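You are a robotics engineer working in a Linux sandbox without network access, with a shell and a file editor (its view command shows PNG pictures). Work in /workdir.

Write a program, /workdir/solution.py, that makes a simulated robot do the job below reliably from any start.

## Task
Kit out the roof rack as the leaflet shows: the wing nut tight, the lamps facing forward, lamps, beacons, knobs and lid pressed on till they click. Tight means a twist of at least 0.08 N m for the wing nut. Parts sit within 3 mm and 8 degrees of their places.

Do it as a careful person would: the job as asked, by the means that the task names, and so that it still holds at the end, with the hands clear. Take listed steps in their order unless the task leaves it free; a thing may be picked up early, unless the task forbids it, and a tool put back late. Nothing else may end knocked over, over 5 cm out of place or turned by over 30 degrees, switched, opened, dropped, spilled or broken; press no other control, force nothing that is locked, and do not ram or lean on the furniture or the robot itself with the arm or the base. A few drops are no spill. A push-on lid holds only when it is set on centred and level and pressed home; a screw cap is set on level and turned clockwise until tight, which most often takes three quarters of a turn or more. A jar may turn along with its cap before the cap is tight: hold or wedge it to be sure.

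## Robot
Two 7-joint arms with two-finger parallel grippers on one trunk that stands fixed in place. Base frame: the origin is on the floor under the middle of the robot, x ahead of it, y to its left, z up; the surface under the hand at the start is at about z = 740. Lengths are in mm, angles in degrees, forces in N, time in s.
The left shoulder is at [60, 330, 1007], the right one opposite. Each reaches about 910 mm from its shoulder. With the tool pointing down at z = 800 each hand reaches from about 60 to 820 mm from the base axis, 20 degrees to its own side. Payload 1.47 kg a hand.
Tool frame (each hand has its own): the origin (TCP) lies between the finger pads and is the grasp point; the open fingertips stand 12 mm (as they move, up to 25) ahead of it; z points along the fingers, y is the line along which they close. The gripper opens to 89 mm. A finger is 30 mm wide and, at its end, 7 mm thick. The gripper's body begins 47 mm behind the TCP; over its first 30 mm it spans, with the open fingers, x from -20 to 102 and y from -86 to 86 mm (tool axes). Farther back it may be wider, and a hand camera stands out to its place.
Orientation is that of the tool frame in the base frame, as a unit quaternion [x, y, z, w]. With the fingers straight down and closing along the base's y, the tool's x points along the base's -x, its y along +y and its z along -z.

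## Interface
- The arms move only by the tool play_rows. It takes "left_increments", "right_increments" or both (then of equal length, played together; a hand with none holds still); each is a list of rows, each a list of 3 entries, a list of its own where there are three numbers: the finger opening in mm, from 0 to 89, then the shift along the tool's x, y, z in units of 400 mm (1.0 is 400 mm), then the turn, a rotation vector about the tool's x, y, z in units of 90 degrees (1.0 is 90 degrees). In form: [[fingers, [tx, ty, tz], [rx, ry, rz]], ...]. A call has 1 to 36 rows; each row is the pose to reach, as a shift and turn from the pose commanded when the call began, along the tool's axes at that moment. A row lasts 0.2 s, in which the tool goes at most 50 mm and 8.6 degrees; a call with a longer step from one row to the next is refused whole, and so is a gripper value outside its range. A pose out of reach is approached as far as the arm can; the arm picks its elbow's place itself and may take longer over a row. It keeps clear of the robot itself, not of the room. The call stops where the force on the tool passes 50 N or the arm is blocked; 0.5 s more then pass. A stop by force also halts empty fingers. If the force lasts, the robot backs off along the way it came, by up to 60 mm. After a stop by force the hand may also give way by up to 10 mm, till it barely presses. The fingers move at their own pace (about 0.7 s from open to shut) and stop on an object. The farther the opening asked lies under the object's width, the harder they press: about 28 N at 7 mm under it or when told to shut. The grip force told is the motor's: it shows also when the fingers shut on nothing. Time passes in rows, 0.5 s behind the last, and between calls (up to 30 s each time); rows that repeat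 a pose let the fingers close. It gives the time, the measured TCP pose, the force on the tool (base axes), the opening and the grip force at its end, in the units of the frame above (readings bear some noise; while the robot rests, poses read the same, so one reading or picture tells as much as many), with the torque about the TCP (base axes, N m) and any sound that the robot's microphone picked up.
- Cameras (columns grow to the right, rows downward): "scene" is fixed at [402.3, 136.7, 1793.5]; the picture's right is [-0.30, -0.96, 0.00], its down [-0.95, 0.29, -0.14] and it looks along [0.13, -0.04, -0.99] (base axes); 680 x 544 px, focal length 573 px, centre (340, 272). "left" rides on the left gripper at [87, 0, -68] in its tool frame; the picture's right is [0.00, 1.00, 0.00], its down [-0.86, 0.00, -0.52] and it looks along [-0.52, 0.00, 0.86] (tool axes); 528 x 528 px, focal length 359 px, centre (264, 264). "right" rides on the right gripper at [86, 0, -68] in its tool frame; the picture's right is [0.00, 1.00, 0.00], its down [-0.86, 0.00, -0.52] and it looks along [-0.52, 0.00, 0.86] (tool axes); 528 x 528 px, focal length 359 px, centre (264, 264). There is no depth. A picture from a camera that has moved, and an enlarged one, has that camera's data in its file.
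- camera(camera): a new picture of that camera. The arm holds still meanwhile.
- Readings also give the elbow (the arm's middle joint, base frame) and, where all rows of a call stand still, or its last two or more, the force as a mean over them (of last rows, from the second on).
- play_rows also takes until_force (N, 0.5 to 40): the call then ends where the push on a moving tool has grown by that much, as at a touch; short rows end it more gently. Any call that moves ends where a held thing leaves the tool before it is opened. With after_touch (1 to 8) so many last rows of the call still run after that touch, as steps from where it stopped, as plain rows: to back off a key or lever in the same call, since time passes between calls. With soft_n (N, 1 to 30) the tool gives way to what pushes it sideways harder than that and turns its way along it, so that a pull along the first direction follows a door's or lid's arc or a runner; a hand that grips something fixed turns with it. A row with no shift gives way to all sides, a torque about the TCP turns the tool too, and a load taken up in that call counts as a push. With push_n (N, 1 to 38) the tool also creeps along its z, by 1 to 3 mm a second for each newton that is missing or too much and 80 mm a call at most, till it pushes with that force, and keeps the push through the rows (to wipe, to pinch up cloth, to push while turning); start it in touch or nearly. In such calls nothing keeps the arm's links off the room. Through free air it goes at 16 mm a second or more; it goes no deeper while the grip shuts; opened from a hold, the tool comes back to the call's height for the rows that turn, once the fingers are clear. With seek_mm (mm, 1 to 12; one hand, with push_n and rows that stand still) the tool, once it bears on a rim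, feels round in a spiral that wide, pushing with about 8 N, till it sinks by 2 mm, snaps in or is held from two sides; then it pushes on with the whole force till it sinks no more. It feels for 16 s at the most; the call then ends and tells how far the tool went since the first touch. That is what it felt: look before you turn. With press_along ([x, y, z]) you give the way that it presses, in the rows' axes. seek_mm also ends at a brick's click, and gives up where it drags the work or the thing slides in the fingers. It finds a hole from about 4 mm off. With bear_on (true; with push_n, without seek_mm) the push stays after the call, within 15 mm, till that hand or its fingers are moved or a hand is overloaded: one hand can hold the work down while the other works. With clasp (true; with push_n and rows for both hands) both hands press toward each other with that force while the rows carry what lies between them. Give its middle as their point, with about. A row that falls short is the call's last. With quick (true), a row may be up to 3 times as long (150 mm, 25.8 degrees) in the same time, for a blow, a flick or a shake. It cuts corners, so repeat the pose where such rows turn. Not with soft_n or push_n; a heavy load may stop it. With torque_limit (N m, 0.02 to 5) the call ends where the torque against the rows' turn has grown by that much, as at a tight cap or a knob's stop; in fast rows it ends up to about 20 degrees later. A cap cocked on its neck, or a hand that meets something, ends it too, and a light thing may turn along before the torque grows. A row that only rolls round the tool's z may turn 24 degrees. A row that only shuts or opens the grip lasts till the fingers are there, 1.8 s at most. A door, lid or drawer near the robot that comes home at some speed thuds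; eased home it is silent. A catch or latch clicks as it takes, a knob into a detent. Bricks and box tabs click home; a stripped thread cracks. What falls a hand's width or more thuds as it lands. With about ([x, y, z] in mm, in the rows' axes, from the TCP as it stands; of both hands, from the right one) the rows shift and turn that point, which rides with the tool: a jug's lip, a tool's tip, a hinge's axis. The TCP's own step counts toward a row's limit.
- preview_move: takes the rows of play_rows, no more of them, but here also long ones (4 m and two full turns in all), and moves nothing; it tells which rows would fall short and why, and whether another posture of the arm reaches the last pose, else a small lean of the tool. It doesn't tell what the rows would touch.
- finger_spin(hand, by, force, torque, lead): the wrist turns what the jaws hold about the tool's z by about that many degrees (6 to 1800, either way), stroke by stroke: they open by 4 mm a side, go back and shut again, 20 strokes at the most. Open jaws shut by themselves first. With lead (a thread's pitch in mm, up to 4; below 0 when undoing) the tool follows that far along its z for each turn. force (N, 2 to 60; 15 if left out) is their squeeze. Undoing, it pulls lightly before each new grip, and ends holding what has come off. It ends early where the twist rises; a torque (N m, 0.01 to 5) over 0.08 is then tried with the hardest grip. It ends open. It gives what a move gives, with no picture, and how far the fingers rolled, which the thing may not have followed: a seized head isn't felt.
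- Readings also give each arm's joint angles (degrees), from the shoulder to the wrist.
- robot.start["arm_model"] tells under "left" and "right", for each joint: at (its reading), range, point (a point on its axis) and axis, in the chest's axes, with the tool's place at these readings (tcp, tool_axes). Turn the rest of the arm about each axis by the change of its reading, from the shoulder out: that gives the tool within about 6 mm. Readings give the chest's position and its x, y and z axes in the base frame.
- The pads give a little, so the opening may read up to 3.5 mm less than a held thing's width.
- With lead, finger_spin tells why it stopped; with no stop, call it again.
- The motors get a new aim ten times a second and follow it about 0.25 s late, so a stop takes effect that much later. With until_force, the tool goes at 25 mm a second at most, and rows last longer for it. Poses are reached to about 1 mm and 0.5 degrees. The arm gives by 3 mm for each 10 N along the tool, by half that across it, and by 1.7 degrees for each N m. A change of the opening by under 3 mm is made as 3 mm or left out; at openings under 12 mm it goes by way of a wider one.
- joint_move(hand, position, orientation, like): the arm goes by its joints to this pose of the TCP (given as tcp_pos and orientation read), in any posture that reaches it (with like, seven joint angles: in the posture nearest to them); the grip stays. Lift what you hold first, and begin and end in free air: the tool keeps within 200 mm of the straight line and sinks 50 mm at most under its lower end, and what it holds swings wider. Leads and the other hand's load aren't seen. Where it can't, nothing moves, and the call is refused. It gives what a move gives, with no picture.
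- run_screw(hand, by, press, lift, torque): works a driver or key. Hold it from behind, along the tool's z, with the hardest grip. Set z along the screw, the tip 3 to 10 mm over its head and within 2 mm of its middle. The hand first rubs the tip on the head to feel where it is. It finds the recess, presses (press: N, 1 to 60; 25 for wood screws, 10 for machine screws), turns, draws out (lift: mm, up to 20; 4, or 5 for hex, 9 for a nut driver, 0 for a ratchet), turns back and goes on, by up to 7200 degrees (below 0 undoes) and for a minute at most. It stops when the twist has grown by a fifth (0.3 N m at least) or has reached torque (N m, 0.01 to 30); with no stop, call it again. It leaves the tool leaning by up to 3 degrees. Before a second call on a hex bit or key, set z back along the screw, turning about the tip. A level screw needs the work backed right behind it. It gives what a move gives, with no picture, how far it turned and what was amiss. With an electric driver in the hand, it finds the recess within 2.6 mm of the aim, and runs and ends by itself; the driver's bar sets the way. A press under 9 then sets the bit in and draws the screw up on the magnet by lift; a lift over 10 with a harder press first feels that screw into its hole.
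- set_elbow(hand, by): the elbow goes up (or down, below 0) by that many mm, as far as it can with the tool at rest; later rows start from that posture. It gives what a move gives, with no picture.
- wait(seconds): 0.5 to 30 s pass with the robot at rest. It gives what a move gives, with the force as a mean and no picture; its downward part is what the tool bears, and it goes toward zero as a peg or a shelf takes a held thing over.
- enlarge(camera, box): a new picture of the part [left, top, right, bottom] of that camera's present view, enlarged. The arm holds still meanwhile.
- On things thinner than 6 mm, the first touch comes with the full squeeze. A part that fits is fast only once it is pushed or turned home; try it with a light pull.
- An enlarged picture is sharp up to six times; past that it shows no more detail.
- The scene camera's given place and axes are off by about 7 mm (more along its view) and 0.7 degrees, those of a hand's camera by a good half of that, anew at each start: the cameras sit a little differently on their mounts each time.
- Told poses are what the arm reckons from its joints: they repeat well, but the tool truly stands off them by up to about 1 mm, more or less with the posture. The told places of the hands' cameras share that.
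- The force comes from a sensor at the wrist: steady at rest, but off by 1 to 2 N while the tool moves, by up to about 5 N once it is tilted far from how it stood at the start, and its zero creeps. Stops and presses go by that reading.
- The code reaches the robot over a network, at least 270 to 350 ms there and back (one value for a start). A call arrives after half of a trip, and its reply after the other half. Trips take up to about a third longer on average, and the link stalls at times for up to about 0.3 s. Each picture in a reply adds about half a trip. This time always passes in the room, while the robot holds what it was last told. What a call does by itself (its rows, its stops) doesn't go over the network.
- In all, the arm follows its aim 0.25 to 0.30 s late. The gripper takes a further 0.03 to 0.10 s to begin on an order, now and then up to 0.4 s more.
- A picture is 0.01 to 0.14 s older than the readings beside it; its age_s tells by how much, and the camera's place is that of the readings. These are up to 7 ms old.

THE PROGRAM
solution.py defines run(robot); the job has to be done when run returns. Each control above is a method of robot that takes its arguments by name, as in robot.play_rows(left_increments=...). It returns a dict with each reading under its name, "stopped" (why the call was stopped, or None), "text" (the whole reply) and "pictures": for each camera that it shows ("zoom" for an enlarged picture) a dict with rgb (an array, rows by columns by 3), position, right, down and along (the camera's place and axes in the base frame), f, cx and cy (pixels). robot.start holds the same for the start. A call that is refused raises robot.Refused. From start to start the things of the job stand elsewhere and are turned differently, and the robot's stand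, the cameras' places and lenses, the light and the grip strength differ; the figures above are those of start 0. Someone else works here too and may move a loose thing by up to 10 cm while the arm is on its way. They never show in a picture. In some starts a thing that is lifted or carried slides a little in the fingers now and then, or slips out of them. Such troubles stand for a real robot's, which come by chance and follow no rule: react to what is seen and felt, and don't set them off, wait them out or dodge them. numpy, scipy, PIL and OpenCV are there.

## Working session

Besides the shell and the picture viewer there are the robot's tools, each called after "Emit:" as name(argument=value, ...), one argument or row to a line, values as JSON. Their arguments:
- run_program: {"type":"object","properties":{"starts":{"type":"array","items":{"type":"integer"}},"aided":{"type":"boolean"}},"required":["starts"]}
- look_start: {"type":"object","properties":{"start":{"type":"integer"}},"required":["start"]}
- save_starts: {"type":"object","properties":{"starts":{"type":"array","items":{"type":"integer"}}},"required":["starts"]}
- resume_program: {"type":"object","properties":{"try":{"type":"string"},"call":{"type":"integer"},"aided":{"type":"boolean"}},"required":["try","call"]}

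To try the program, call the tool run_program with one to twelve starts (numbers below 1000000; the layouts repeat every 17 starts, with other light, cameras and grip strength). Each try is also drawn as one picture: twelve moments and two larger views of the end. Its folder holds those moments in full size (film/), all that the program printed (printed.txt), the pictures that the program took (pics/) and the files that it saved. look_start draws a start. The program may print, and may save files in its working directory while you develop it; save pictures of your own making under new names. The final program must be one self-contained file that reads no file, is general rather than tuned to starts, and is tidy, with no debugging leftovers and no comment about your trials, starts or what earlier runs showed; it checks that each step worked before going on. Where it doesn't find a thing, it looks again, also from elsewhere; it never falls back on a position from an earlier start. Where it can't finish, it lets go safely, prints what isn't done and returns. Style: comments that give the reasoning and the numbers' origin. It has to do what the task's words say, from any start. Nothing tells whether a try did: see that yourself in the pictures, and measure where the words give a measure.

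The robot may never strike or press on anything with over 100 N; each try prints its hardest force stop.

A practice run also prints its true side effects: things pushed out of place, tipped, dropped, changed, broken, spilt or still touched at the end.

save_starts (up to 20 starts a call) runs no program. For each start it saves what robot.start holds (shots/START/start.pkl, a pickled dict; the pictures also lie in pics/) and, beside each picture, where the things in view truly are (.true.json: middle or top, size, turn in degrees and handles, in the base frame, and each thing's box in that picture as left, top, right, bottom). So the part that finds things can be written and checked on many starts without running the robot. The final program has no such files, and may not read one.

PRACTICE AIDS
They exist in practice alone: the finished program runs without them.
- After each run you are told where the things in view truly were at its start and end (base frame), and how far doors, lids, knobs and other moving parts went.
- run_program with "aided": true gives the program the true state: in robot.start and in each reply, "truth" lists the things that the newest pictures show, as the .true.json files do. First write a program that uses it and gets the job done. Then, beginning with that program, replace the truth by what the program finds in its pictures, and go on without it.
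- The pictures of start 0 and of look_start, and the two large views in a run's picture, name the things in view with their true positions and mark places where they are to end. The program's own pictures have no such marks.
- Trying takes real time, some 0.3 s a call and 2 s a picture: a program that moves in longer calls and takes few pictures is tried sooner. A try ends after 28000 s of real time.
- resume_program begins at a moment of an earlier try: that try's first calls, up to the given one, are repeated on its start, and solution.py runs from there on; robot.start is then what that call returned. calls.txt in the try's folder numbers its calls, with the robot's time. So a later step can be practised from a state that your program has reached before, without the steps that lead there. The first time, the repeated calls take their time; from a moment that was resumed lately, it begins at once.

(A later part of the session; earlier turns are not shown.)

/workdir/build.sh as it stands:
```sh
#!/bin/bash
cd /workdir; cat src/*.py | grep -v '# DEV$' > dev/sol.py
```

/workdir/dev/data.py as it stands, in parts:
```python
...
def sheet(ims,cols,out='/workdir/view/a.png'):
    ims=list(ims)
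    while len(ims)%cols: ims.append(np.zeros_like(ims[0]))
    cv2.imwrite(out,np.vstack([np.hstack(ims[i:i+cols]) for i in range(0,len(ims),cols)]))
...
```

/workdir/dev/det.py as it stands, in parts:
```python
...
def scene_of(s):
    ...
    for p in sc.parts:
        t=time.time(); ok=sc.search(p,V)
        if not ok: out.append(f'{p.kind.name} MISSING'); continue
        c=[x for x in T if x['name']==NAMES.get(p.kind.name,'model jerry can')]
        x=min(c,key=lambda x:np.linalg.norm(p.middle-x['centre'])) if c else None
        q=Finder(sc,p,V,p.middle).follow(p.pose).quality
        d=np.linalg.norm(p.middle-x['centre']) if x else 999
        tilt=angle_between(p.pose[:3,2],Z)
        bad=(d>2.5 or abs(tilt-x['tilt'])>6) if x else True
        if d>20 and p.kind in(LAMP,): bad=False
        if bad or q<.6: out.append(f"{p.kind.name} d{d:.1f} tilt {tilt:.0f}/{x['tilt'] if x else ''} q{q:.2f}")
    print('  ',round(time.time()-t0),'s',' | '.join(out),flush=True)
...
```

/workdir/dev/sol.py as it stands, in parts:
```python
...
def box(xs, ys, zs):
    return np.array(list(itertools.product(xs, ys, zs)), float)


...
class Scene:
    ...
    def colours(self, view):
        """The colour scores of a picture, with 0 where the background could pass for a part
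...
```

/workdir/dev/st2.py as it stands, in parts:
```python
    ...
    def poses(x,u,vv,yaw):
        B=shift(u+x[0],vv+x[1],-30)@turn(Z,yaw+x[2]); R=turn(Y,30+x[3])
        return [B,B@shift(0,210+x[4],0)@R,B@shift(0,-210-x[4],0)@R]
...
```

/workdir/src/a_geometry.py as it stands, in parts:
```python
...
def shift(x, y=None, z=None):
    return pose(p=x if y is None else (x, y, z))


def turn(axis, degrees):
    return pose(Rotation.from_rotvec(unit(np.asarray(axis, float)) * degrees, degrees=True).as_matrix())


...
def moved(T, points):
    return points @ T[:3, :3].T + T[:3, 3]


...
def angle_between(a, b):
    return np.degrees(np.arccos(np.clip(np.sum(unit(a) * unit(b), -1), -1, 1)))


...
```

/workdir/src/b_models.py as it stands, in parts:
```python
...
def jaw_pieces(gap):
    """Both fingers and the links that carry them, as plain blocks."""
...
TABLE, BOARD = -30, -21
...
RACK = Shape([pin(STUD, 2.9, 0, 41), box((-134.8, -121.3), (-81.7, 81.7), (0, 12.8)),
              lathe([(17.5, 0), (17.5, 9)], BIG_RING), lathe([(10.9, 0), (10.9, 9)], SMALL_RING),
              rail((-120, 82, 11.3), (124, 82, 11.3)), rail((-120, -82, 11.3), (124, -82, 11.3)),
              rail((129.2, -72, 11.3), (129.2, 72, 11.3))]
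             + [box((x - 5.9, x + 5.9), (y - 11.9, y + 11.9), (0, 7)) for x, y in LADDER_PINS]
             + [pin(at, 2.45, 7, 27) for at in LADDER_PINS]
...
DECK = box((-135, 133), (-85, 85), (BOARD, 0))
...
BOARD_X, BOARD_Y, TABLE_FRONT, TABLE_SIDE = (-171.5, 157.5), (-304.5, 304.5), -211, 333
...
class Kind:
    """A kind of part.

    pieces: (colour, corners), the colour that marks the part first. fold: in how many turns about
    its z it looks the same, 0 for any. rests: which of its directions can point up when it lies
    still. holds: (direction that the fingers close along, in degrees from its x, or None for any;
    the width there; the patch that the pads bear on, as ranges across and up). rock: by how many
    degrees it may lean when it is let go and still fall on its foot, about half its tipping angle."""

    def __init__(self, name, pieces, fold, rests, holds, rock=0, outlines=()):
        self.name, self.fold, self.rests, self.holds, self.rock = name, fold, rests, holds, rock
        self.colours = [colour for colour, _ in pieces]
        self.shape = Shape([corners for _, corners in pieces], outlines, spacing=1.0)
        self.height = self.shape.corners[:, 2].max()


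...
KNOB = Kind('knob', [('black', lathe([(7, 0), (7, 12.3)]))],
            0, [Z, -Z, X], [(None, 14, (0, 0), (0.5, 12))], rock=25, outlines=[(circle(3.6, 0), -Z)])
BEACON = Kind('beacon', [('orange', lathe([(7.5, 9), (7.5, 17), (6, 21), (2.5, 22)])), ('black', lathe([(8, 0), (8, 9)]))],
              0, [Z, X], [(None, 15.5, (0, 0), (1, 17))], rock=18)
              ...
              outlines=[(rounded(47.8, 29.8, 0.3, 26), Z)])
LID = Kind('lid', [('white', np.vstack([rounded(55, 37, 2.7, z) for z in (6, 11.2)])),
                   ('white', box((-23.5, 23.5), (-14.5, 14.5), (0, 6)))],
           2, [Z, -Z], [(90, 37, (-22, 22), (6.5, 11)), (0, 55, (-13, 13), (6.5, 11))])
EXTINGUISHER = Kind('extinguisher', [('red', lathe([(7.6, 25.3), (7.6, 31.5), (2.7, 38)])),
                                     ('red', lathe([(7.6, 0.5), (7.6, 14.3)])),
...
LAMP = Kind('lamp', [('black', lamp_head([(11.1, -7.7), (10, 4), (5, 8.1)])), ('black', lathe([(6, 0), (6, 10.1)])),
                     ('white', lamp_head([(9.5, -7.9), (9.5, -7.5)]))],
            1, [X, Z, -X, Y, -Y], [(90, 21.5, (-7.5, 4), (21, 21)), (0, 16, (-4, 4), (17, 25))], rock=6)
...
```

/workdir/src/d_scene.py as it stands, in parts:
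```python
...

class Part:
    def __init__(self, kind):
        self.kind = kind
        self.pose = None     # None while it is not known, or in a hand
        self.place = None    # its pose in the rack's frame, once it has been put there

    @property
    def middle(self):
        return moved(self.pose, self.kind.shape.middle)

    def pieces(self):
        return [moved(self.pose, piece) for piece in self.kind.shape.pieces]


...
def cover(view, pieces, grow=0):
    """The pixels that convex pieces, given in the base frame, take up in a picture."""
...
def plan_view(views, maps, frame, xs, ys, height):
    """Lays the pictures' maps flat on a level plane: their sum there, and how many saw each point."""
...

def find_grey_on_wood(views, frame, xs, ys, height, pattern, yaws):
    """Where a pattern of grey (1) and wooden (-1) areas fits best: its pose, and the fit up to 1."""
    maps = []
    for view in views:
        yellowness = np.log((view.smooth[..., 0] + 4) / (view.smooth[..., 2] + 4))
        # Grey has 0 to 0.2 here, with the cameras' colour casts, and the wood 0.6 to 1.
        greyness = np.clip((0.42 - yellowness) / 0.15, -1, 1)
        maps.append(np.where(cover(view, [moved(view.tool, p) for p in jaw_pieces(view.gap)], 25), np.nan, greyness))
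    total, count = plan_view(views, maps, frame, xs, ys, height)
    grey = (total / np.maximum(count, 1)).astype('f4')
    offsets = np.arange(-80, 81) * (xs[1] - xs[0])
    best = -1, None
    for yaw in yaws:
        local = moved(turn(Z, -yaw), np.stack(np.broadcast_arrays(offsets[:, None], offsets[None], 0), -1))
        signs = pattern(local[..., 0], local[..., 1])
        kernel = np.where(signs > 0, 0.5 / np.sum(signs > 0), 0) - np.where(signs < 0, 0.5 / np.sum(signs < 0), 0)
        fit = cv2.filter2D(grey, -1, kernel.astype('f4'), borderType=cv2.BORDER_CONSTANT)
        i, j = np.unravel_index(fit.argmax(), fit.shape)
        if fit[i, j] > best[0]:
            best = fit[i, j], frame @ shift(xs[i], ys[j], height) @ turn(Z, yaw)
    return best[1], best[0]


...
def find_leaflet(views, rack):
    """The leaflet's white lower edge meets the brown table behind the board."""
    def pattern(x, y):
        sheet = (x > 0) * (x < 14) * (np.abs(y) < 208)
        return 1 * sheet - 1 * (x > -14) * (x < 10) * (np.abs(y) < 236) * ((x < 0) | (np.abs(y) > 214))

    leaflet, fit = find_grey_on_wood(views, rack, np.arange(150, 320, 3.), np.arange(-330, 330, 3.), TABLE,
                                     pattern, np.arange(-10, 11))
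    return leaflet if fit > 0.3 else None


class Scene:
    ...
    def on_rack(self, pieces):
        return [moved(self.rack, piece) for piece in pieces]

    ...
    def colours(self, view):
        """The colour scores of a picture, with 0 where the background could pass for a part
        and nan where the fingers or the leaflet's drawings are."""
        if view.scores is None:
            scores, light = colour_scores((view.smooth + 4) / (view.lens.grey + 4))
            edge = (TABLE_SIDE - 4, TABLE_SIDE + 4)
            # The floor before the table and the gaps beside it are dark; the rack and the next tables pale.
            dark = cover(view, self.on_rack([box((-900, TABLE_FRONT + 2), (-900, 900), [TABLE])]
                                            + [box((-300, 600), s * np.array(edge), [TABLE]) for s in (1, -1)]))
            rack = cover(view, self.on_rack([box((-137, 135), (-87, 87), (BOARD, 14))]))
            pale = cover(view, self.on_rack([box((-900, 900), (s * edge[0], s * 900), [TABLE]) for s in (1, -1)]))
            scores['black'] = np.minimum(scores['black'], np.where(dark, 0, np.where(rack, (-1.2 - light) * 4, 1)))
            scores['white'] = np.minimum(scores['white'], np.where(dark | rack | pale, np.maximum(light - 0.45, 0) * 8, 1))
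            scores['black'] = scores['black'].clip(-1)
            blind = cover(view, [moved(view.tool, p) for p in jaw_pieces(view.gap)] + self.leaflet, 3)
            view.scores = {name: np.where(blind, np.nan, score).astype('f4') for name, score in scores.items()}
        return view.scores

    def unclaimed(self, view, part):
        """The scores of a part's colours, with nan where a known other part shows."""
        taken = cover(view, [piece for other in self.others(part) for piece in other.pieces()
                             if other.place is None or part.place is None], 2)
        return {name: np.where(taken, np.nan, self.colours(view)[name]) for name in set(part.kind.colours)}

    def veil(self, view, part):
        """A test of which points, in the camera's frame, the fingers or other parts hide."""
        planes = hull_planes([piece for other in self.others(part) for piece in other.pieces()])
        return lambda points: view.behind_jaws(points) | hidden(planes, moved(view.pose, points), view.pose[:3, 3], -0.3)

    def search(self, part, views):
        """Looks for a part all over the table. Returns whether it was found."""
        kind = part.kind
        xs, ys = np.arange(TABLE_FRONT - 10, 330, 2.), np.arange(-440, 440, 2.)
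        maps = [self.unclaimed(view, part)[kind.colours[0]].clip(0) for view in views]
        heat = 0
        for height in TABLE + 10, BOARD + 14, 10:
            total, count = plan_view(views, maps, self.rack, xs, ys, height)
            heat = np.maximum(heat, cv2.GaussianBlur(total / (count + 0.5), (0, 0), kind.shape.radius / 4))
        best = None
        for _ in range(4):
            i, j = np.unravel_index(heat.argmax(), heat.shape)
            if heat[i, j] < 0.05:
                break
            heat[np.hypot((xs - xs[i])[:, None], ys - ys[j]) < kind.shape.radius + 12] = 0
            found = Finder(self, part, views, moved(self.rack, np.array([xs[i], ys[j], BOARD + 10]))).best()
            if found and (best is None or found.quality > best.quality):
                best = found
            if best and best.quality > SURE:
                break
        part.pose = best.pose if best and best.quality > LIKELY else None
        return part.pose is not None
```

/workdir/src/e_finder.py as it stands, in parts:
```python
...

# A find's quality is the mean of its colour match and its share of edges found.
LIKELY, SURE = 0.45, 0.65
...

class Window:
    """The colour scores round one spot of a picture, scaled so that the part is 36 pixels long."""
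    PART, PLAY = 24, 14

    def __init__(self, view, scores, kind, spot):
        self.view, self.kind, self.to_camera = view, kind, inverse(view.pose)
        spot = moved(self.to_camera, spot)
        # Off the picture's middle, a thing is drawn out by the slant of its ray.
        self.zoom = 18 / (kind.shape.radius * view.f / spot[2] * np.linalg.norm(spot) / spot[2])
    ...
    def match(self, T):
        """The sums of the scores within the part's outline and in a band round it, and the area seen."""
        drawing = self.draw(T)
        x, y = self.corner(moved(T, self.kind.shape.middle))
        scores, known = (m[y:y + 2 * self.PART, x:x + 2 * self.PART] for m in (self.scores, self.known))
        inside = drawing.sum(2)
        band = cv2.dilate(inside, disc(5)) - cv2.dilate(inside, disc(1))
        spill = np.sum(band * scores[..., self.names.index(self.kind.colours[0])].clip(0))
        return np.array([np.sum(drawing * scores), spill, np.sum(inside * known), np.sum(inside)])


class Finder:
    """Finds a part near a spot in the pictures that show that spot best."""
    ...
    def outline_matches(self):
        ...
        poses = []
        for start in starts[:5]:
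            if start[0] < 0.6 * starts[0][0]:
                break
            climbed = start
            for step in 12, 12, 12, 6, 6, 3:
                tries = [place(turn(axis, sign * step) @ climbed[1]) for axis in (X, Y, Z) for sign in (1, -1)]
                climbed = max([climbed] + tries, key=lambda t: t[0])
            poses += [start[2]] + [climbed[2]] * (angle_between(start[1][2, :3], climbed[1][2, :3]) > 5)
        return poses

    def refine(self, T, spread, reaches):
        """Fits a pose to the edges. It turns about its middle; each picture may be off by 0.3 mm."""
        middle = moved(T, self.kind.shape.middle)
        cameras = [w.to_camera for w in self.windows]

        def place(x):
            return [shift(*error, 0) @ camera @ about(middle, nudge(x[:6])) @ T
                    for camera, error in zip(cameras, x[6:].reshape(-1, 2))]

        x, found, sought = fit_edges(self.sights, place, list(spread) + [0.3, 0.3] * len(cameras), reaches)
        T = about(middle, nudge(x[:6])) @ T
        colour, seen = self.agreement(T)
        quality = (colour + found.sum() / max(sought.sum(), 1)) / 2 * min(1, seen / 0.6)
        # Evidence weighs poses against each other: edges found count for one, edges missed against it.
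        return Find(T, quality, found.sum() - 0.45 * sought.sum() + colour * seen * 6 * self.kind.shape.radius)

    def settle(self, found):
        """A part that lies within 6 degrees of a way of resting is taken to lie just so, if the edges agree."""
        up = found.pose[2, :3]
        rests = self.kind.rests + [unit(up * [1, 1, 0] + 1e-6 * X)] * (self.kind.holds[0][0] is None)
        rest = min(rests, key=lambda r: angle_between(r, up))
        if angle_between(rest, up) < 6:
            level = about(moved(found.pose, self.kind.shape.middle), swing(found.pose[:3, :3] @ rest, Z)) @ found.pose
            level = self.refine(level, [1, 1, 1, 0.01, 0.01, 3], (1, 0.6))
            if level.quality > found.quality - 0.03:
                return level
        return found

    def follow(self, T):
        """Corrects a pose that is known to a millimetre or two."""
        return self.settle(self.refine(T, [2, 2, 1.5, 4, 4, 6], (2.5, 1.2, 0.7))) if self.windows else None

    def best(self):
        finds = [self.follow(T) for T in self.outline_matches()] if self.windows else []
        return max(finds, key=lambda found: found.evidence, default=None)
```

```bash
cd /workdir && python3 - <<'EOF'
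s=open('/workdir/src/e_finder.py').read()
s=s.replace("""            poses += [start[2]] + [climbed[2]] * (angle_between(start[1][2, :3], climbed[1][2, :3]) > 5)
""","""            poses.append(climbed[2])
            if angle_between(start[1][2, :3], climbed[1][2, :3]) > 5:
                poses.append(start[2])
""")
open('/workdir/src/e_finder.py','w').write(s)
EOF
./build.sh; cd dev; export OMP_NUM_THREADS=1 OPENBLAS_NUM_THREADS=1; (timeout 550 python3 det.py 102 103 104 105 106 107 108 109 110 > /tmp/d1.txt 2>&1 &  timeout 550 python3 det.py 111 112 113 114 115 116 117 118 > /tmp/d2.txt 2>&1; wait); cat /tmp/d1.txt /tmp/d2.txt
```

```text
102 rack [-4.  2.  0.  0.  0.  0.] leaflet [210.    -5.34 -30.4 ]
   32 s wheel d1.1 tilt 13/13 q0.58 | lid d4.4 tilt 0/0 q0.71 | red can d2.4 tilt 0/0 q0.57 | green can d6.2 tilt 0/0 q0.59 | blue can d2.5 tilt 0/0 q0.52 | extinguisher MISSING | beacon d1.5 tilt 90/93 q0.46 | beacon MISSING | lamp d122.7 tilt 90/90 q0.54 | lamp d1.6 tilt 90/90 q0.46 | lamp MISSING | knob d0.5 tilt 180/180 q0.53 | knob d402.5 tilt 16/180 q0.54
103 rack [-8.  3.  0.  0.  0.  0.] leaflet [186.   15.5 -30.4]
   26 s wheel d1.6 tilt 8/9 q0.60 | extinguisher MISSING | beacon d1.3 tilt 90/93 q0.57 | wing nut d1.6 tilt 90/90 q0.59 | lamp d5.0 tilt 90/90 q0.66 | lamp d144.6 tilt 90/90 q0.54 | lamp d47.6 tilt 90/90 q0.52 | knob d1.5 tilt 0/0 q0.47 | knob d1.2 tilt 0/0 q0.53
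104 rack [-5.  0.  0.  0.  0.  0.] leaflet [207.    0.5 -30.4]
   28 s wheel d1.7 tilt 12/13 q0.59 | lid d4.6 tilt 161/18 q0.65 | green can d3.0 tilt 0/0 q0.66 | extinguisher MISSING | beacon d3.4 tilt 90/93 q0.53 | beacon d1.4 tilt 90/93 q0.52 | wing nut d1.6 tilt 91/90 q0.45 | lamp d257.2 tilt 91/90 q0.51 | lamp d1.4 tilt 90/90 q0.51 | lamp d245.8 tilt 94/90 q0.47 | knob d3.2 tilt 0/0 q0.57 | knob d2.1 tilt 1/0 q0.53
105 rack [-5. -3.  0.  0.  0.  0.] leaflet [207.  -32.5 -30.4]
   31 s wheel d1.0 tilt 10/12 q0.48 | lid d2.0 tilt 32/22 q0.72 | blue can d3.4 tilt 16/18 q0.70 | extinguisher MISSING | beacon d1.1 tilt 90/93 q0.47 | beacon MISSING | lamp d1.2 tilt 90/90 q0.59 | lamp d1.9 tilt 90/90 q0.57 | lamp d1.0 tilt 90/90 q0.54 | lamp d54.5 tilt 90/90 q0.54 | knob d1.6 tilt 0/0 q0.57 | knob d1.9 tilt 0/0 q0.51
106 rack [0. 0. 0. 0. 0. 0.] leaflet [219.   -11.55 -30.4 ]
   26 s wheel d3.0 tilt 10/13 q0.58 | lid d2.7 tilt 0/0 q0.72 | green can d3.0 tilt 90/90 q0.66 | blue can d1.7 tilt 0/0 q0.59 | extinguisher MISSING | beacon d1.1 tilt 90/93 q0.51 | beacon d1.1 tilt 90/93 q0.48 | wing nut d1.9 tilt 64/71 q0.50 | lamp d207.2 tilt 90/80 q0.59 | lamp d183.3 tilt 90/80 q0.46 | lamp MISSING | knob d2.3 tilt 0/0 q0.53 | knob MISSING
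107 rack [-4. -2.  0.  0.  0.  0.] leaflet [216.    6.5 -30.4]
   32 s wheel d1.3 tilt 0/0 q0.58 | extinguisher MISSING | beacon d1.2 tilt 90/93 q0.59 | beacon d0.5 tilt 90/93 q0.57 | lamp d1.0 tilt 90/90 q0.60 | lamp d1.5 tilt 81/77 q0.55 | knob d0.5 tilt 17/0 q0.53 | knob d1.5 tilt 90/0 q0.48
108 rack [-8. -1.  0.  0.  0.  0.] leaflet [195.    39.34 -30.4 ]
   36 s wheel d2.1 tilt 0/0 q0.59 | cooler d3.8 tilt 0/0 q0.72 | lid d3.4 tilt 0/0 q0.70 | red can d7.8 tilt 18/0 q0.54 | green can d1.5 tilt 0/0 q0.55 | blue can d0.7 tilt 0/0 q0.59 | extinguisher d1.6 tilt 84/76 q0.57 | beacon d1.8 tilt 90/93 q0.58 | beacon MISSING | wing nut d2.1 tilt 90/90 q0.60 | lamp d1.7 tilt 90/90 q0.54 | lamp MISSING | lamp MISSING | knob d334.0 tilt 94/0 q0.54 | knob d287.2 tilt 90/0 q0.52
109 rack [-5. -2.  0.  0.  0.  0.] leaflet [210.    0.5 -30.4]
   28 s wheel d2.6 tilt 0/0 q0.51 | lid d3.2 tilt 0/0 q0.72 | extinguisher MISSING | beacon d1.1 tilt 90/93 q0.59 | beacon d2.0 tilt 90/93 q0.49 | wing nut d0.9 tilt 90/90 q0.53 | lamp d86.6 tilt 90/90 q0.56 | lamp d4.7 tilt 90/90 q0.50 | lamp MISSING | knob d1.4 tilt 0/0 q0.53 | knob d290.8 tilt 15/0 q0.52
110 rack [-4.  4.  0.  0.  0.  0.] leaflet [219.  -11.5 -30.4]
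   29 s wheel MISSING | lid d2.9 tilt 24/25 q0.79 | extinguisher MISSING | beacon d0.6 tilt 90/93 q0.56 | beacon d1.5 tilt 90/93 q0.50 | lamp MISSING | lamp MISSING | lamp MISSING | lamp MISSING | knob d244.6 tilt 69/0 q0.55 | knob d144.7 tilt 83/0 q0.50
111 rack [-5.  0.  0.  0.  0.  0.] leaflet [210.  -20.5 -30.4]
   27 s wheel d2.1 tilt 0/0 q0.56 | green can d1.7 tilt 0/0 q0.56 | extinguisher MISSING | beacon d1.0 tilt 90/93 q0.58 | beacon d2.5 tilt 90/93 q0.46 | wing nut d2.5 tilt 90/90 q0.69 | lamp d192.1 tilt 87/90 q0.53 | lamp d160.3 tilt 90/90 q0.47 | knob d2.0 tilt 12/0 q0.50 | knob MISSING
112 rack [-5. -3.  0.  0.  0.  0.] leaflet [207.    15.34 -30.4 ]
   24 s wheel d1.6 tilt 0/0 q0.52 | cooler d3.3 tilt 9/10 q0.85 | green can d0.5 tilt 0/0 q0.59 | extinguisher MISSING | beacon d1.2 tilt 90/93 q0.52 | wing nut d0.7 tilt 89/90 q0.59 | lamp d175.1 tilt 90/90 q0.55 | lamp MISSING | knob d0.7 tilt 0/0 q0.55 | knob d252.1 tilt 66/0 q0.47
113 rack [-5. -1.  0.  0.  0.  0.] leaflet [216.    6.6 -30.4]
   35 s wheel d2.2 tilt 0/0 q0.50 | cooler d2.6 tilt 0/0 q0.89 | red can d2.7 tilt 0/0 q0.65 | blue can d26.8 tilt 89/0 q0.23 | extinguisher d2.8 tilt 91/90 q0.54 | beacon d1.7 tilt 90/93 q0.50 | beacon d3.5 tilt 102/93 q0.51 | wing nut d1.1 tilt 85/83 q0.52 | lamp d172.6 tilt 90/90 q0.59 | lamp d2.4 tilt 90/90 q0.54 | knob MISSING | knob MISSING
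114 rack [-1. -2.  0.  0.  0.  0.] leaflet [216.   51.5 -30.4]
   29 s wheel d2.0 tilt 13/13 q0.51 | cooler d2.8 tilt 20/21 q0.86 | red can d3.6 tilt 90/90 q0.74 | extinguisher MISSING | beacon d0.7 tilt 83/85 q0.53 | beacon d1.3 tilt 90/93 q0.51 | wing nut MISSING | lamp d1.0 tilt 111/113 q0.55 | lamp d100.9 tilt 90/113 q0.57 | lamp d174.5 tilt 90/113 q0.55 | knob d1.1 tilt 10/0 q0.55 | knob d1.0 tilt 0/0 q0.54
115 rack [-4.  0.  0.  0.  0.  0.] leaflet [219.  -29.5 -30.4]
   28 s wheel d1.5 tilt 0/0 q0.52 | lid d2.9 tilt 0/0 q0.70 | blue can d2.8 tilt 0/0 q0.70 | extinguisher MISSING | beacon d1.5 tilt 90/94 q0.48 | wing nut d1.8 tilt 90/90 q0.60 | lamp d161.4 tilt 90/90 q0.55 | lamp d0.7 tilt 90/90 q0.53 | lamp d150.8 tilt 90/90 q0.54 | lamp d0.8 tilt 90/90 q0.47 | knob MISSING | knob MISSING
116 rack [-4. -2.  0.  0.  0.  0.] leaflet [216.  -14.5 -30.4]
   26 s wheel d1.7 tilt 0/0 q0.60 | lid d1.2 tilt 32/23 q0.70 | extinguisher MISSING | beacon d2.8 tilt 90/93 q0.58 | beacon d1.5 tilt 90/93 q0.52 | wing nut MISSING | lamp d2.1 tilt 90/90 q0.58 | lamp d345.0 tilt 90/90 q0.57 | knob d1.2 tilt 0/0 q0.50 | knob MISSING
117 rack [-5.  3.  0.  0.  0.  0.] leaflet [213.   45.5 -30.4]
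   32 s wheel d1.5 tilt 0/0 q0.54 | cooler d2.7 tilt 10/17 q0.77 | lid d1.5 tilt 0/0 q0.55 | green can MISSING | blue can d1.2 tilt 0/0 q0.56 | extinguisher MISSING | beacon d0.9 tilt 90/93 q0.53 | lamp d2.6 tilt 90/90 q0.59 | lamp d354.3 tilt 90/90 q0.52 | lamp d227.5 tilt 90/90 q0.49 | knob d1.8 tilt 0/0 q0.56 | knob MISSING
118 rack [-5.  2.  0.  0.  0.  0.] leaflet [216.  -14.5 -30.4]
   30 s wheel d1.8 tilt 0/0 q0.53 | lid d3.4 tilt 0/0 q0.76 | green can d2.0 tilt 0/0 q0.54 | gas bottle d3.5 tilt 90/90 q0.68 | extinguisher MISSING | beacon d0.9 tilt 90/93 q0.49 | beacon d2.1 tilt 90/93 q0.53 | lamp d11.0 tilt 90/90 q0.39 | lamp d141.0 tilt 90/90 q0.50 | lamp d1.6 tilt 90/90 q0.47 | lamp MISSING | knob d367.6 tilt 64/0 q0.54 | knob d1.9 tilt 15/0 q0.45
```

```bash
cd /workdir/dev; export OMP_NUM_THREADS=1 OPENBLAS_NUM_THREADS=1; cat >> data.py <<'EOF'
PAL=dict(red=(0,0,255),orange=(0,128,255),yellow=(0,255,255),green=(0,255,0),teal=(200,200,0),blue=(255,0,0),black=(255,0,255),white=(255,255,255))
def classmap(sc,v):
    S=sc.colours(v); im=(v.rgb.mean(2,keepdims=True)*.5+np.zeros(3))
    for n,c in PAL.items():
        a=np.nan_to_num(S[n]).clip(0)[...,None]; im=im*(1-a)+a*np.array(c)
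    im[np.isnan(S['red'])]*=[1,.6,.3]
    return im.astype('u1')
EOF
python3 - <<'EOF'
from det import *
V,T,o,sc=scene_of(102)
ims=[classmap(sc,V[i]) for i in(0,2,3,9)]
V,T,o,sc=scene_of(110)
ims+=[classmap(sc,V[i]) for i in(1,9)]
sheet(ims,3)
EOF
```

```text
(no output)
```

View /workdir/view/a.png

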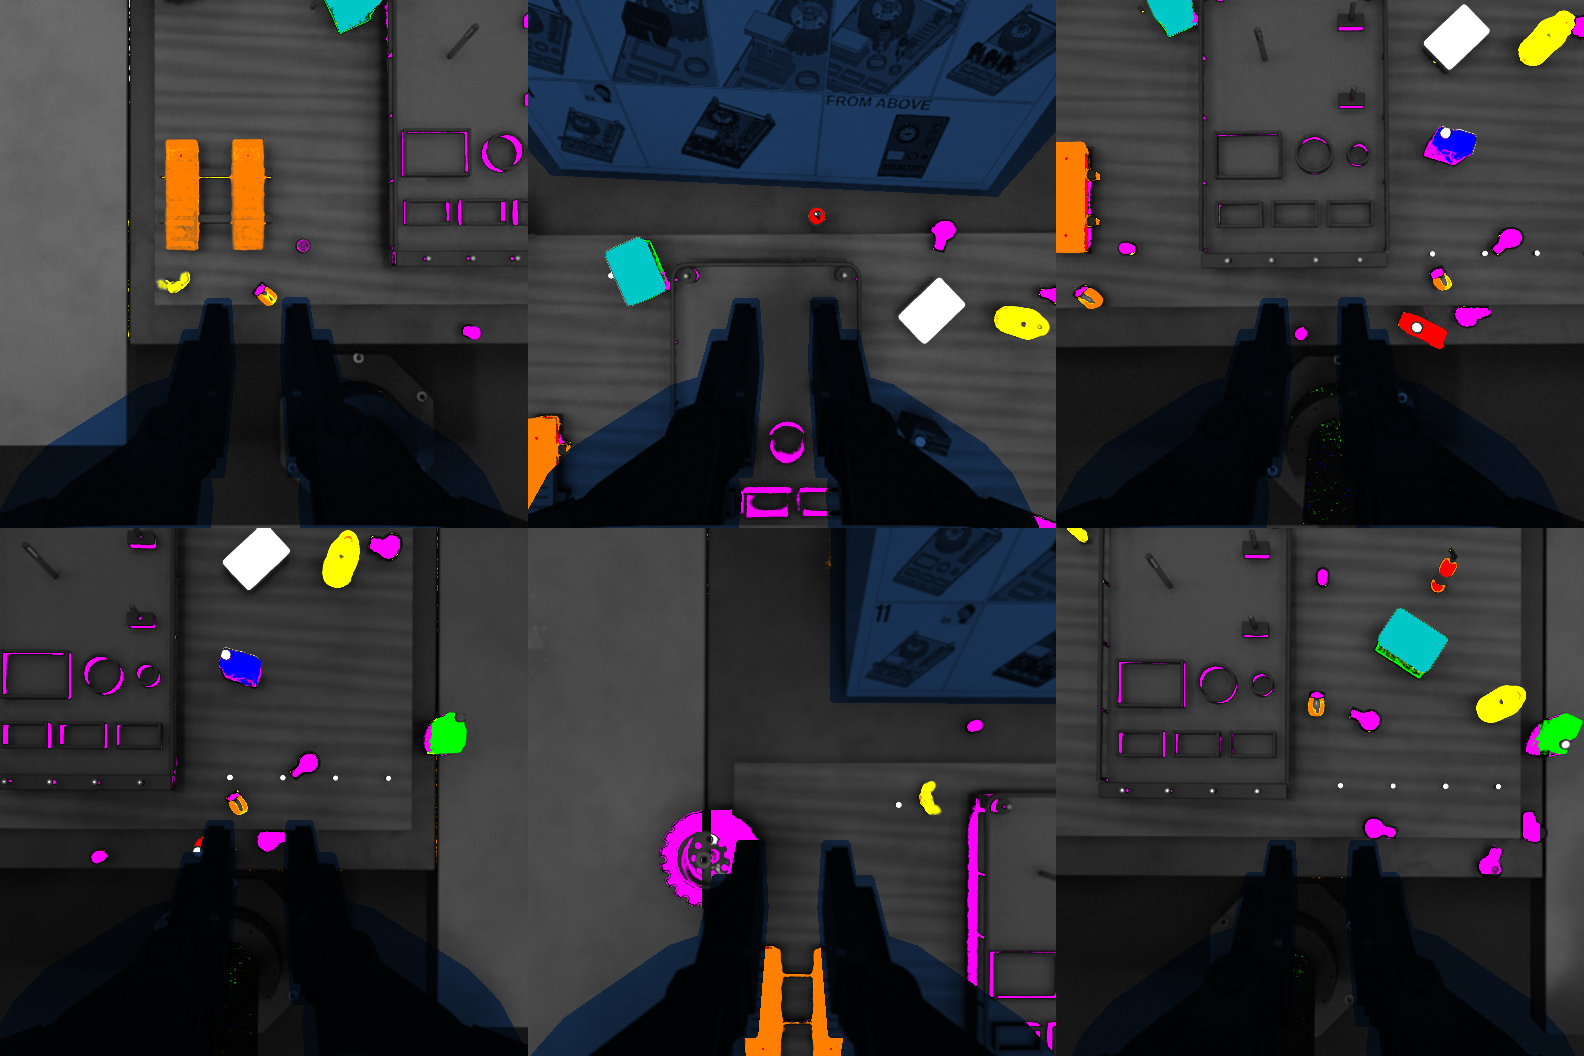

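```bash
cd /workdir && python3 - <<'EOF'
import re
def sub(f,a,b,n=1):
    s=open('/workdir/src/'+f).read(); assert a in s,(f,a); open('/workdir/src/'+f,'w').write(s.replace(a,b) if n==0 else s.replace(a,b,n))
open('/workdir/dev/ed.py','w').write('''def sub(f,a,b,n=1):
    s=open('/workdir/src/'+f).read(); assert a in s,(f,a); open('/workdir/src/'+f,'w').write(s.replace(a,b) if n==0 else s.replace(a,b,n))
def between(f,a,b,new):
    s=open('/workdir/src/'+f).read(); i=s.index(a); j=s.index(b,i) if b else len(s); open('/workdir/src/'+f,'w').write(s[:i]+new+s[j:])
''')
import sys; sys.path.insert(0,'/workdir/dev')
from ed import *
s=open('src/b_models.py').read()
a=s.index("LID = Kind"); b=s.index("EXTINGUISHER = Kind")
s=s[:a].replace("'white'","'pale'")+s[a:b].replace("('white', box","('pale', box")+s[b:].replace("'white'","'pale'")
s=s.replace("the colour that marks the part first. fold","the colour that marks the part first; 'pale' is for\n    small grey or white pieces, which show poorly in the shade. fold")
open('src/b_models.py','w').write(s)
between('d_scene.py',"            # The floor before","            blind =",'''            # The floor, the gaps beside the table and the rack's sides and fittings are dark.
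            deck = cover(view, self.on_rack([DECK[DECK[:, 2] == 0]]))
            dark = cover(view, self.on_rack([box((-900, TABLE_FRONT + 2), (-900, 900), [TABLE])] + RACK.pieces
                                            + [box((-300, 600), s * np.array(edge), [TABLE]) for s in (1, -1)]), 2)
            dark |= cover(view, self.on_rack([DECK]), 3) & ~deck
            # On the deck and the next tables, shadows are grey and the lid hardly stands out.
            pale = deck | cover(view, self.on_rack([box((-900, 900), (s * edge[0], s * 900), [TABLE]) for s in (1, -1)]))
            scores['black'] = np.minimum(scores['black'], np.where(pale, (-1.2 - light).clip(0) * 4, 1) * ~dark)
            scores['white'] = np.minimum(scores['white'], np.where(dark | pale, (light - 0.4).clip(0) * 8, 1))
''')
between('d_scene.py',"        return {name: np.where(taken","    def veil",'''        scores = dict(self.colours(view))
        scores['pale'] = scores['white'].clip(0) - 0.5 * scores[part.kind.colours[0]].clip(0)
        return {name: np.where(taken, np.nan, scores[name]) for name in set(part.kind.colours)}

''')
sub('d_scene.py',"found.quality > best.quality","found.colour > best.colour")
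sub('d_scene.py',"best.quality > SURE","best.colour > SURE")
sub('d_scene.py',"best.quality > LIKELY","best.colour > LIKELY")
sub('d_scene.py',"            if found and (best","            if found: LOG.append((kind.name,found))  # DEV\n            if found and (best")
sub('d_scene.py',"class Part:","LOG = []  # DEV\nclass Part:")
sub('d_scene.py',"    return leaflet if fit > 0.3 else None",'''    if fit < 0.3:
        return None
    # Its ends show better higher up, in the plane of the sheet.
    ys = np.arange(-330, 330, 3.)
    total, count = plan_view(views, [greyness(view) for view in views], leaflet @ turn(Y, -61), np.arange(5, 90, 5.), ys, 0)
    grey = np.convolve(total.sum(0) / np.maximum(count.sum(0), 1), np.repeat([-1, 1, 0, 1, -1], [6, 6, 127, 6, 6]), 'same')
    return leaflet @ shift(0, ys[grey.argmax()], 0)''')
between('d_scene.py',"def find_grey_on_wood","    grey = (total",'''def greyness(view):
    """1 where a picture is grey and -1 where it is wooden. The log ratio of red to blue is 0 to 0.25
    for grey, with the cameras' colour casts, and 0.6 to 1 for the wood."""
    grey = np.clip((0.42 - np.log((view.smooth[..., 0] + 4) / (view.smooth[..., 2] + 4))) / 0.15, -1, 1)
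    return np.where(cover(view, [moved(view.tool, piece) for piece in jaw_pieces(view.gap)], 25), np.nan, grey)


def find_grey_on_wood(views, frame, xs, ys, height, pattern, yaws):
    """Where a pattern of grey (1) and wooden (-1) areas fits best: its pose, and the fit up to 1."""
    total, count = plan_view(views, [greyness(view) for view in views], frame, xs, ys, height)
''')
between('e_finder.py',"# A find's quality","class Window",'''# A find has a pose, its colour match and share of edges found, both up to 1, and its evidence.
Find = collections.namedtuple('Find', 'pose colour edges evidence')
LIKELY, SURE = 0.3, 0.6


''')
sub('e_finder.py',"np.sum(inside * known), np.sum(inside)])","np.sum(plain * known), np.sum(plain)])")
sub('e_finder.py',"        inside = drawing.sum(2)\n","        inside, plain = drawing.sum(2), drawing @ [name != 'pale' for name in self.names]\n")
between('e_finder.py',"        quality = (colour","    def settle",'''        # Evidence weighs poses against each other: edges found count for one, edges missed against it.
        evidence = found.sum() - 0.4 * sought.sum() + colour * seen * 6 * self.kind.shape.radius
        return Find(T, colour * min(1, seen / 0.6), found.sum() / max(sought.sum(), 1), evidence)

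''')
sub('e_finder.py',"level.quality > found.quality - 0.03","level.edges > found.edges - 0.05")
s=open('dev/det.py').read()
s=s.replace("        t=time.time(); ok=sc.search(p,V)","        LOG.clear(); ok=sc.search(p,V); cs=','.join('%.2f'%f.colour for n,f in LOG)")
s=s.replace("MISSING'","MISSING {cs}'").replace("q=Finder(sc,p,V,p.middle).follow(p.pose).quality","q=max(f.colour for n,f in LOG)")
s=s.replace("d>2.5 or abs(tilt-x['tilt'])>6","d>5 or abs(tilt-x['tilt'])>15").replace("q<.6","q<.5 or (len(LOG)>1 and p.kind not in (LAMP,KNOB,BEACON))").replace("q{q:.2f}","q{cs}")
open('dev/det.py','w').write(s)
EOF
./build.sh; cd dev; export OMP_NUM_THREADS=1 OPENBLAS_NUM_THREADS=1; (timeout 550 python3 det.py 102 103 104 105 106 107 108 109 110 > /tmp/d1.txt 2>&1 &  timeout 550 python3 det.py 111 112 113 114 115 116 117 118 > /tmp/d2.txt 2>&1; wait); cat /tmp/d1.txt /tmp/d2.txt | sed 's/rack.*leaflet/leaflet/'
```

```text
102 leaflet [210.16  -2.35 -30.4 ]
Traceback (most recent call last):
  File "/workdir/dev/det.py", line 19, in <module>
    LOG.clear(); ok=sc.search(p,V); cs=','.join('%.2f'%f.colour for n,f in LOG)
    ^^^
NameError: name 'LOG' is not defined
111 leaflet [210.  -20.5 -30.4]
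Traceback (most recent call last):
  File "/workdir/dev/det.py", line 19, in <module>
    LOG.clear(); ok=sc.search(p,V); cs=','.join('%.2f'%f.colour for n,f in LOG)
    ^^^
NameError: name 'LOG' is not defined
```

```bash
cd /workdir; cat > build.sh <<'EOF'
#!/bin/bash
cd /workdir; cat src/*.py > dev/sol.py; grep -v '# DEV$' dev/sol.py > dev/final.py
EOF
./build.sh; cd dev; export OMP_NUM_THREADS=1 OPENBLAS_NUM_THREADS=1; (timeout 550 python3 det.py 102 103 104 105 106 107 108 109 110 > /tmp/d1.txt 2>&1 &  timeout 550 python3 det.py 111 112 113 114 115 116 117 118 > /tmp/d2.txt 2>&1; wait); cat /tmp/d1.txt /tmp/d2.txt | sed 's/rack.*leaflet/leaflet/'
```

```text
102 leaflet [210.16  -2.35 -30.4 ]
   33 s red can d0.4 tilt 0/0 q0.52,0.49 | green can d6.2 tilt 0/0 q0.67 | blue can MISSING 0.26 | extinguisher MISSING 0.05 | beacon MISSING 0.20,0.19 | beacon MISSING 0.20,0.19 | lamp d122.7 tilt 90/90 q0.24,0.16,0.33,0.04 | lamp MISSING 0.24,0.16,0.04 | knob d220.3 tilt 10/180 q0.54,0.61 | knob d402.5 tilt 16/180 q0.54,0.28,0.13
103 leaflet [186.   15.5 -30.4]
   38 s wheel d1.6 tilt 8/9 q0.50,0.20 | green can d0.6 tilt 0/0 q0.46,0.22 | extinguisher MISSING 0.17 | beacon d1.6 tilt 90/93 q0.34,0.39,-0.14 | beacon d1.3 tilt 90/93 q0.34,-0.14 | wing nut d1.6 tilt 90/90 q0.40,-0.08 | lamp d5.0 tilt 90/90 q0.33,0.29,0.43,0.37 | lamp d38.6 tilt 129/90 q0.33,0.29,0.37 | lamp d144.6 tilt 90/90 q0.33,0.09,0.11 | knob MISSING 0.25,0.25,-0.03,0.09 | knob MISSING 0.25,0.25,-0.03,0.09
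104 leaflet [207.    0.5 -30.4]
   40 s cooler d1.7 tilt 0/0 q0.56,0.50,-0.00 | lid d7.3 tilt 164/18 q1.69 | green can d3.0 tilt 0/0 q0.59,0.05,0.25,0.18 | extinguisher MISSING 0.04 | beacon d3.4 tilt 90/93 q0.28,0.43 | beacon MISSING 0.28,0.09 | wing nut d1.6 tilt 91/90 q0.32,0.19 | lamp d257.2 tilt 91/90 q0.30,0.43,0.40 | lamp d7.4 tilt 76/90 q0.30,0.40,0.10 | knob d2.1 tilt 1/0 q0.30,0.22 | knob MISSING 0.22
105 leaflet [207.  -32.5 -30.4]
   36 s wheel d1.0 tilt 10/12 q0.41 | cooler d0.8 tilt 0/0 q0.58,0.10,0.56,-0.12 | lid d12.3 tilt 153/22 q1.83 | green can d1.0 tilt 0/0 q0.37,0.23 | extinguisher MISSING  | beacon MISSING 0.22,0.13 | beacon MISSING 0.22,0.13 | lamp d1.2 tilt 90/90 q0.39,0.44,0.36,0.34 | lamp d1.0 tilt 90/90 q0.39,0.36,0.34,0.07 | lamp d54.5 tilt 90/90 q0.36,0.34,0.07 | lamp d1.9 tilt 90/90 q0.34,0.07,0.11 | knob d61.2 tilt 61/0 q0.20,0.41,0.32,0.13 | knob d1.6 tilt 0/0 q0.20,0.32,0.13
106 leaflet [219.   -11.55 -30.4 ]
   38 s green can d4.4 tilt 90/90 q0.59,0.08 | blue can d1.7 tilt 0/0 q0.47,-0.01,0.08,0.40 | extinguisher MISSING 0.17 | beacon d1.1 tilt 90/93 q0.28,0.34 | beacon MISSING 0.28 | wing nut d1.9 tilt 64/71 q0.36,0.16 | lamp d207.2 tilt 90/80 q0.43,0.33,0.34 | lamp d186.0 tilt 112/80 q0.33,0.34,0.01 | lamp MISSING 0.01 | knob MISSING 0.28,0.18,0.07 | knob MISSING 0.28,0.18,0.07
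107 leaflet [216.    9.5 -30.4]
   41 s cooler d0.4 tilt 0/0 q0.56,0.01,0.21,0.17 | green can d0.8 tilt 0/0 q0.51,0.12 | blue can d0.4 tilt 0/0 q0.46,-0.02,0.06 | extinguisher MISSING 0.17,0.18 | beacon d40.4 tilt 137/93 q0.37,0.40,0.57 | beacon d1.2 tilt 90/93 q0.37,0.40 | lamp d49.4 tilt 90/77 q0.45,0.24,0.04 | lamp MISSING 0.24,0.04 | knob d74.6 tilt 0/0 q0.35,0.31,0.36 | knob d1.5 tilt 90/0 q0.35,0.31
108 leaflet [195.    39.34 -30.4 ]
   42 s cooler d3.8 tilt 0/0 q0.58,0.07,0.39,0.09 | red can d10.1 tilt 0/0 q0.64 | green can d1.5 tilt 0/0 q0.54,0.25,0.29 | blue can d0.7 tilt 0/0 q0.52,-0.08,0.11 | gas bottle d1.9 tilt 0/0 q0.59,0.46,0.22 | beacon d1.8 tilt 90/93 q0.46,0.25 | beacon MISSING 0.25,-0.28 | lamp d1.7 tilt 90/90 q0.37,0.40,0.21,0.38 | lamp d1.3 tilt 96/90 q0.37,0.21,0.38,0.22 | lamp d44.6 tilt 69/90 q0.37,0.21,0.22,0.47 | lamp d12.6 tilt 67/90 q0.37,0.22,0.49 | knob MISSING 0.23,0.18,-0.01,0.13 | knob MISSING 0.23,0.18,-0.01,0.13
109 leaflet [210.    0.5 -30.4]
   33 s green can d1.5 tilt 0/0 q0.48,0.06 | blue can d1.6 tilt 0/0 q0.56,0.59 | extinguisher MISSING 0.12 | beacon d2.0 tilt 90/93 q0.35,0.39 | beacon d1.1 tilt 90/93 q0.35 | wing nut d0.9 tilt 90/90 q0.41,0.15 | lamp d155.7 tilt 90/90 q0.35,0.45,0.31,0.00 | lamp d193.7 tilt 91/90 q0.35,0.31,0.00,0.24 | lamp d86.6 tilt 90/90 q0.31,0.00,0.24 | lamp MISSING 0.00,0.13,0.20 | knob d1.3 tilt 96/0 q0.39,0.35,0.33,0.03 | knob d1.4 tilt 0/0 q0.35,0.33,0.03,0.00
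110 leaflet [219.   -8.5 -30.4]
   30 s wheel d2.6 tilt 9/10 q0.43 | cooler d31.6 tilt 62/0 q0.50,-0.08,0.56 | green can d1.6 tilt 0/0 q0.56,0.11,0.16 | blue can d1.3 tilt 0/0 q0.59,0.25,0.04 | gas bottle d0.9 tilt 0/0 q0.58,-0.03 | extinguisher MISSING  | beacon d0.6 tilt 90/93 q0.38,0.29,0.23 | beacon MISSING 0.29,-0.12 | lamp d150.0 tilt 90/90 q0.25,0.28,0.49,0.40 | lamp d116.0 tilt 90/90 q0.25,0.28,0.40 | lamp MISSING 0.25,0.28 | lamp MISSING 0.25,0.28 | knob d144.7 tilt 83/0 q0.66 | knob d244.6 tilt 69/0 q0.66
111 leaflet [210.  -20.5 -30.4]
   33 s cooler d1.7 tilt 0/0 q0.50,0.46,0.01,-0.00 | green can d1.7 tilt 0/0 q0.36,-0.09,0.03 | extinguisher MISSING 0.07 | beacon d1.0 tilt 90/93 q0.43,0.24,0.15,0.24 | beacon MISSING 0.24,0.24,-0.06 | lamp d1.5 tilt 90/90 q0.48,0.30,0.31,0.46 | lamp d59.1 tilt 37/90 q0.30,0.31,0.46,0.13 | lamp d160.6 tilt 91/90 q0.30,0.31,0.13 | knob d431.4 tilt 56/0 q0.50,0.36,0.14,0.18 | knob d2.0 tilt 12/0 q0.36,0.14,0.18,0.32
112 leaflet [206.85  18.34 -30.4 ]
   32 s green can d0.5 tilt 0/0 q0.44,0.38 | blue can d0.4 tilt 0/0 q0.51,-0.19,-0.03 | extinguisher MISSING -0.01 | beacon d1.2 tilt 90/93 q0.35 | wing nut d0.5 tilt 90/90 q0.41 | lamp d60.9 tilt 90/90 q0.48,0.37,0.19,0.41 | lamp d51.1 tilt 57/90 q0.37,0.19,0.41,0.10 | lamp d175.1 tilt 90/90 q0.37,0.19,0.10,0.08 | knob d0.7 tilt 0/0 q0.35,0.30,0.28,0.22 | knob d249.1 tilt 82/0 q0.30,0.28,0.22
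113 leaflet [216.    6.6 -30.4]
   39 s green can d2.2 tilt 0/0 q0.52,0.12,0.47 | blue can d19.8 tilt 2/0 q0.56,0.24,0.11 | beacon MISSING 0.27,0.11 | beacon MISSING 0.27,0.11 | wing nut d1.1 tilt 85/83 q0.38,0.05,-0.03 | lamp d0.8 tilt 90/90 q0.48,0.36,0.24 | lamp d2.4 tilt 90/90 q0.36,0.24,0.27 | lamp MISSING 0.24,0.27 | knob d462.8 tilt 39/0 q0.60 | knob d455.1 tilt 36/0 q0.27,0.14,0.47,0.17
114 leaflet [216.   51.5 -30.4]
   34 s wheel d2.5 tilt 11/13 q0.47 | green can d0.8 tilt 0/0 q0.45,0.11 | extinguisher MISSING  | beacon MISSING 0.22,0.25 | beacon MISSING 0.22,0.25 | wing nut MISSING 0.17 | lamp d62.5 tilt 90/113 q0.39,0.49,0.49,0.24 | lamp d1.0 tilt 111/113 q0.39,0.49,0.26,0.05 | lamp d174.5 tilt 90/113 q0.39,0.26,0.05 | lamp MISSING 0.26,0.05,0.06 | knob d453.2 tilt 0/0 q0.43,0.62 | knob d1.1 tilt 10/0 q0.43,0.06,0.22
115 leaflet [219.  -29.5 -30.4]
   36 s cooler d1.6 tilt 0/0 q0.56,0.13,0.33 | red can d1.1 tilt 0/0 q0.55,-0.18 | extinguisher MISSING  | beacon d0.8 tilt 90/93 q0.43,0.26,0.30 | beacon MISSING 0.26 | lamp d161.4 tilt 90/90 q0.29,0.27,0.38,0.31 | lamp d0.7 tilt 90/90 q0.29,0.27,0.31,0.18 | lamp MISSING 0.29,0.27,0.27 | lamp MISSING 0.29,0.27,0.27 | knob d296.3 tilt 159/0 q0.67 | knob d472.1 tilt 88/0 q0.71
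116 leaflet [216.  -11.5 -30.4]
   33 s extinguisher MISSING 0.04 | beacon d2.8 tilt 90/93 q0.33,0.25,-0.16 | beacon MISSING 0.25,-0.06 | wing nut MISSING 0.24 | lamp d252.2 tilt 90/90 q0.47,0.44,0.38,0.42 | lamp d2.1 tilt 90/90 q0.44,0.38,0.42 | lamp d472.9 tilt 90/90 q0.38,0.42,0.34 | lamp d345.0 tilt 90/90 q0.38,0.34 | knob MISSING 0.16,0.17 | knob MISSING 0.16,0.17
117 leaflet [213.   48.5 -30.4]
   38 s lid d2.2 tilt 18/0 q0.69 | red can d8.1 tilt 78/0 q0.53,0.04,0.72 | green can MISSING  | blue can d1.2 tilt 0/0 q0.38 | extinguisher MISSING -0.02 | beacon d1.7 tilt 90/93 q0.42,0.41,0.22 | beacon d0.9 tilt 90/93 q0.41,0.22 | lamp d216.6 tilt 90/90 q0.49,0.33,0.43,0.26 | lamp d2.6 tilt 90/90 q0.33,0.43,0.26,0.20 | lamp d351.7 tilt 90/90 q0.33,0.26,0.20,0.36 | lamp MISSING 0.26,0.20,0.21 | knob d361.3 tilt 90/0 q0.52,0.22,0.18,0.36 | knob d364.8 tilt 90/0 q0.22,0.18,0.36,-0.05
118 leaflet [216.  -14.5 -30.4]
   34 s red can d1.6 tilt 0/0 q0.53,0.01,0.18 | green can d2.0 tilt 0/0 q0.52,0.10 | blue can d2.4 tilt 0/0 q0.54,0.14 | extinguisher MISSING  | beacon d0.9 tilt 90/93 q0.26,0.29,0.35 | beacon MISSING 0.29,-0.01,0.06 | lamp d11.0 tilt 90/90 q0.29,0.18,0.27,0.50 | lamp MISSING 0.29,0.18,0.27,0.27 | lamp MISSING 0.29,0.18,0.27,0.27 | lamp MISSING 0.29,0.18,0.27,0.27 | knob d347.9 tilt 83/0 q0.67 | knob d370.1 tilt 90/0 q0.61
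```

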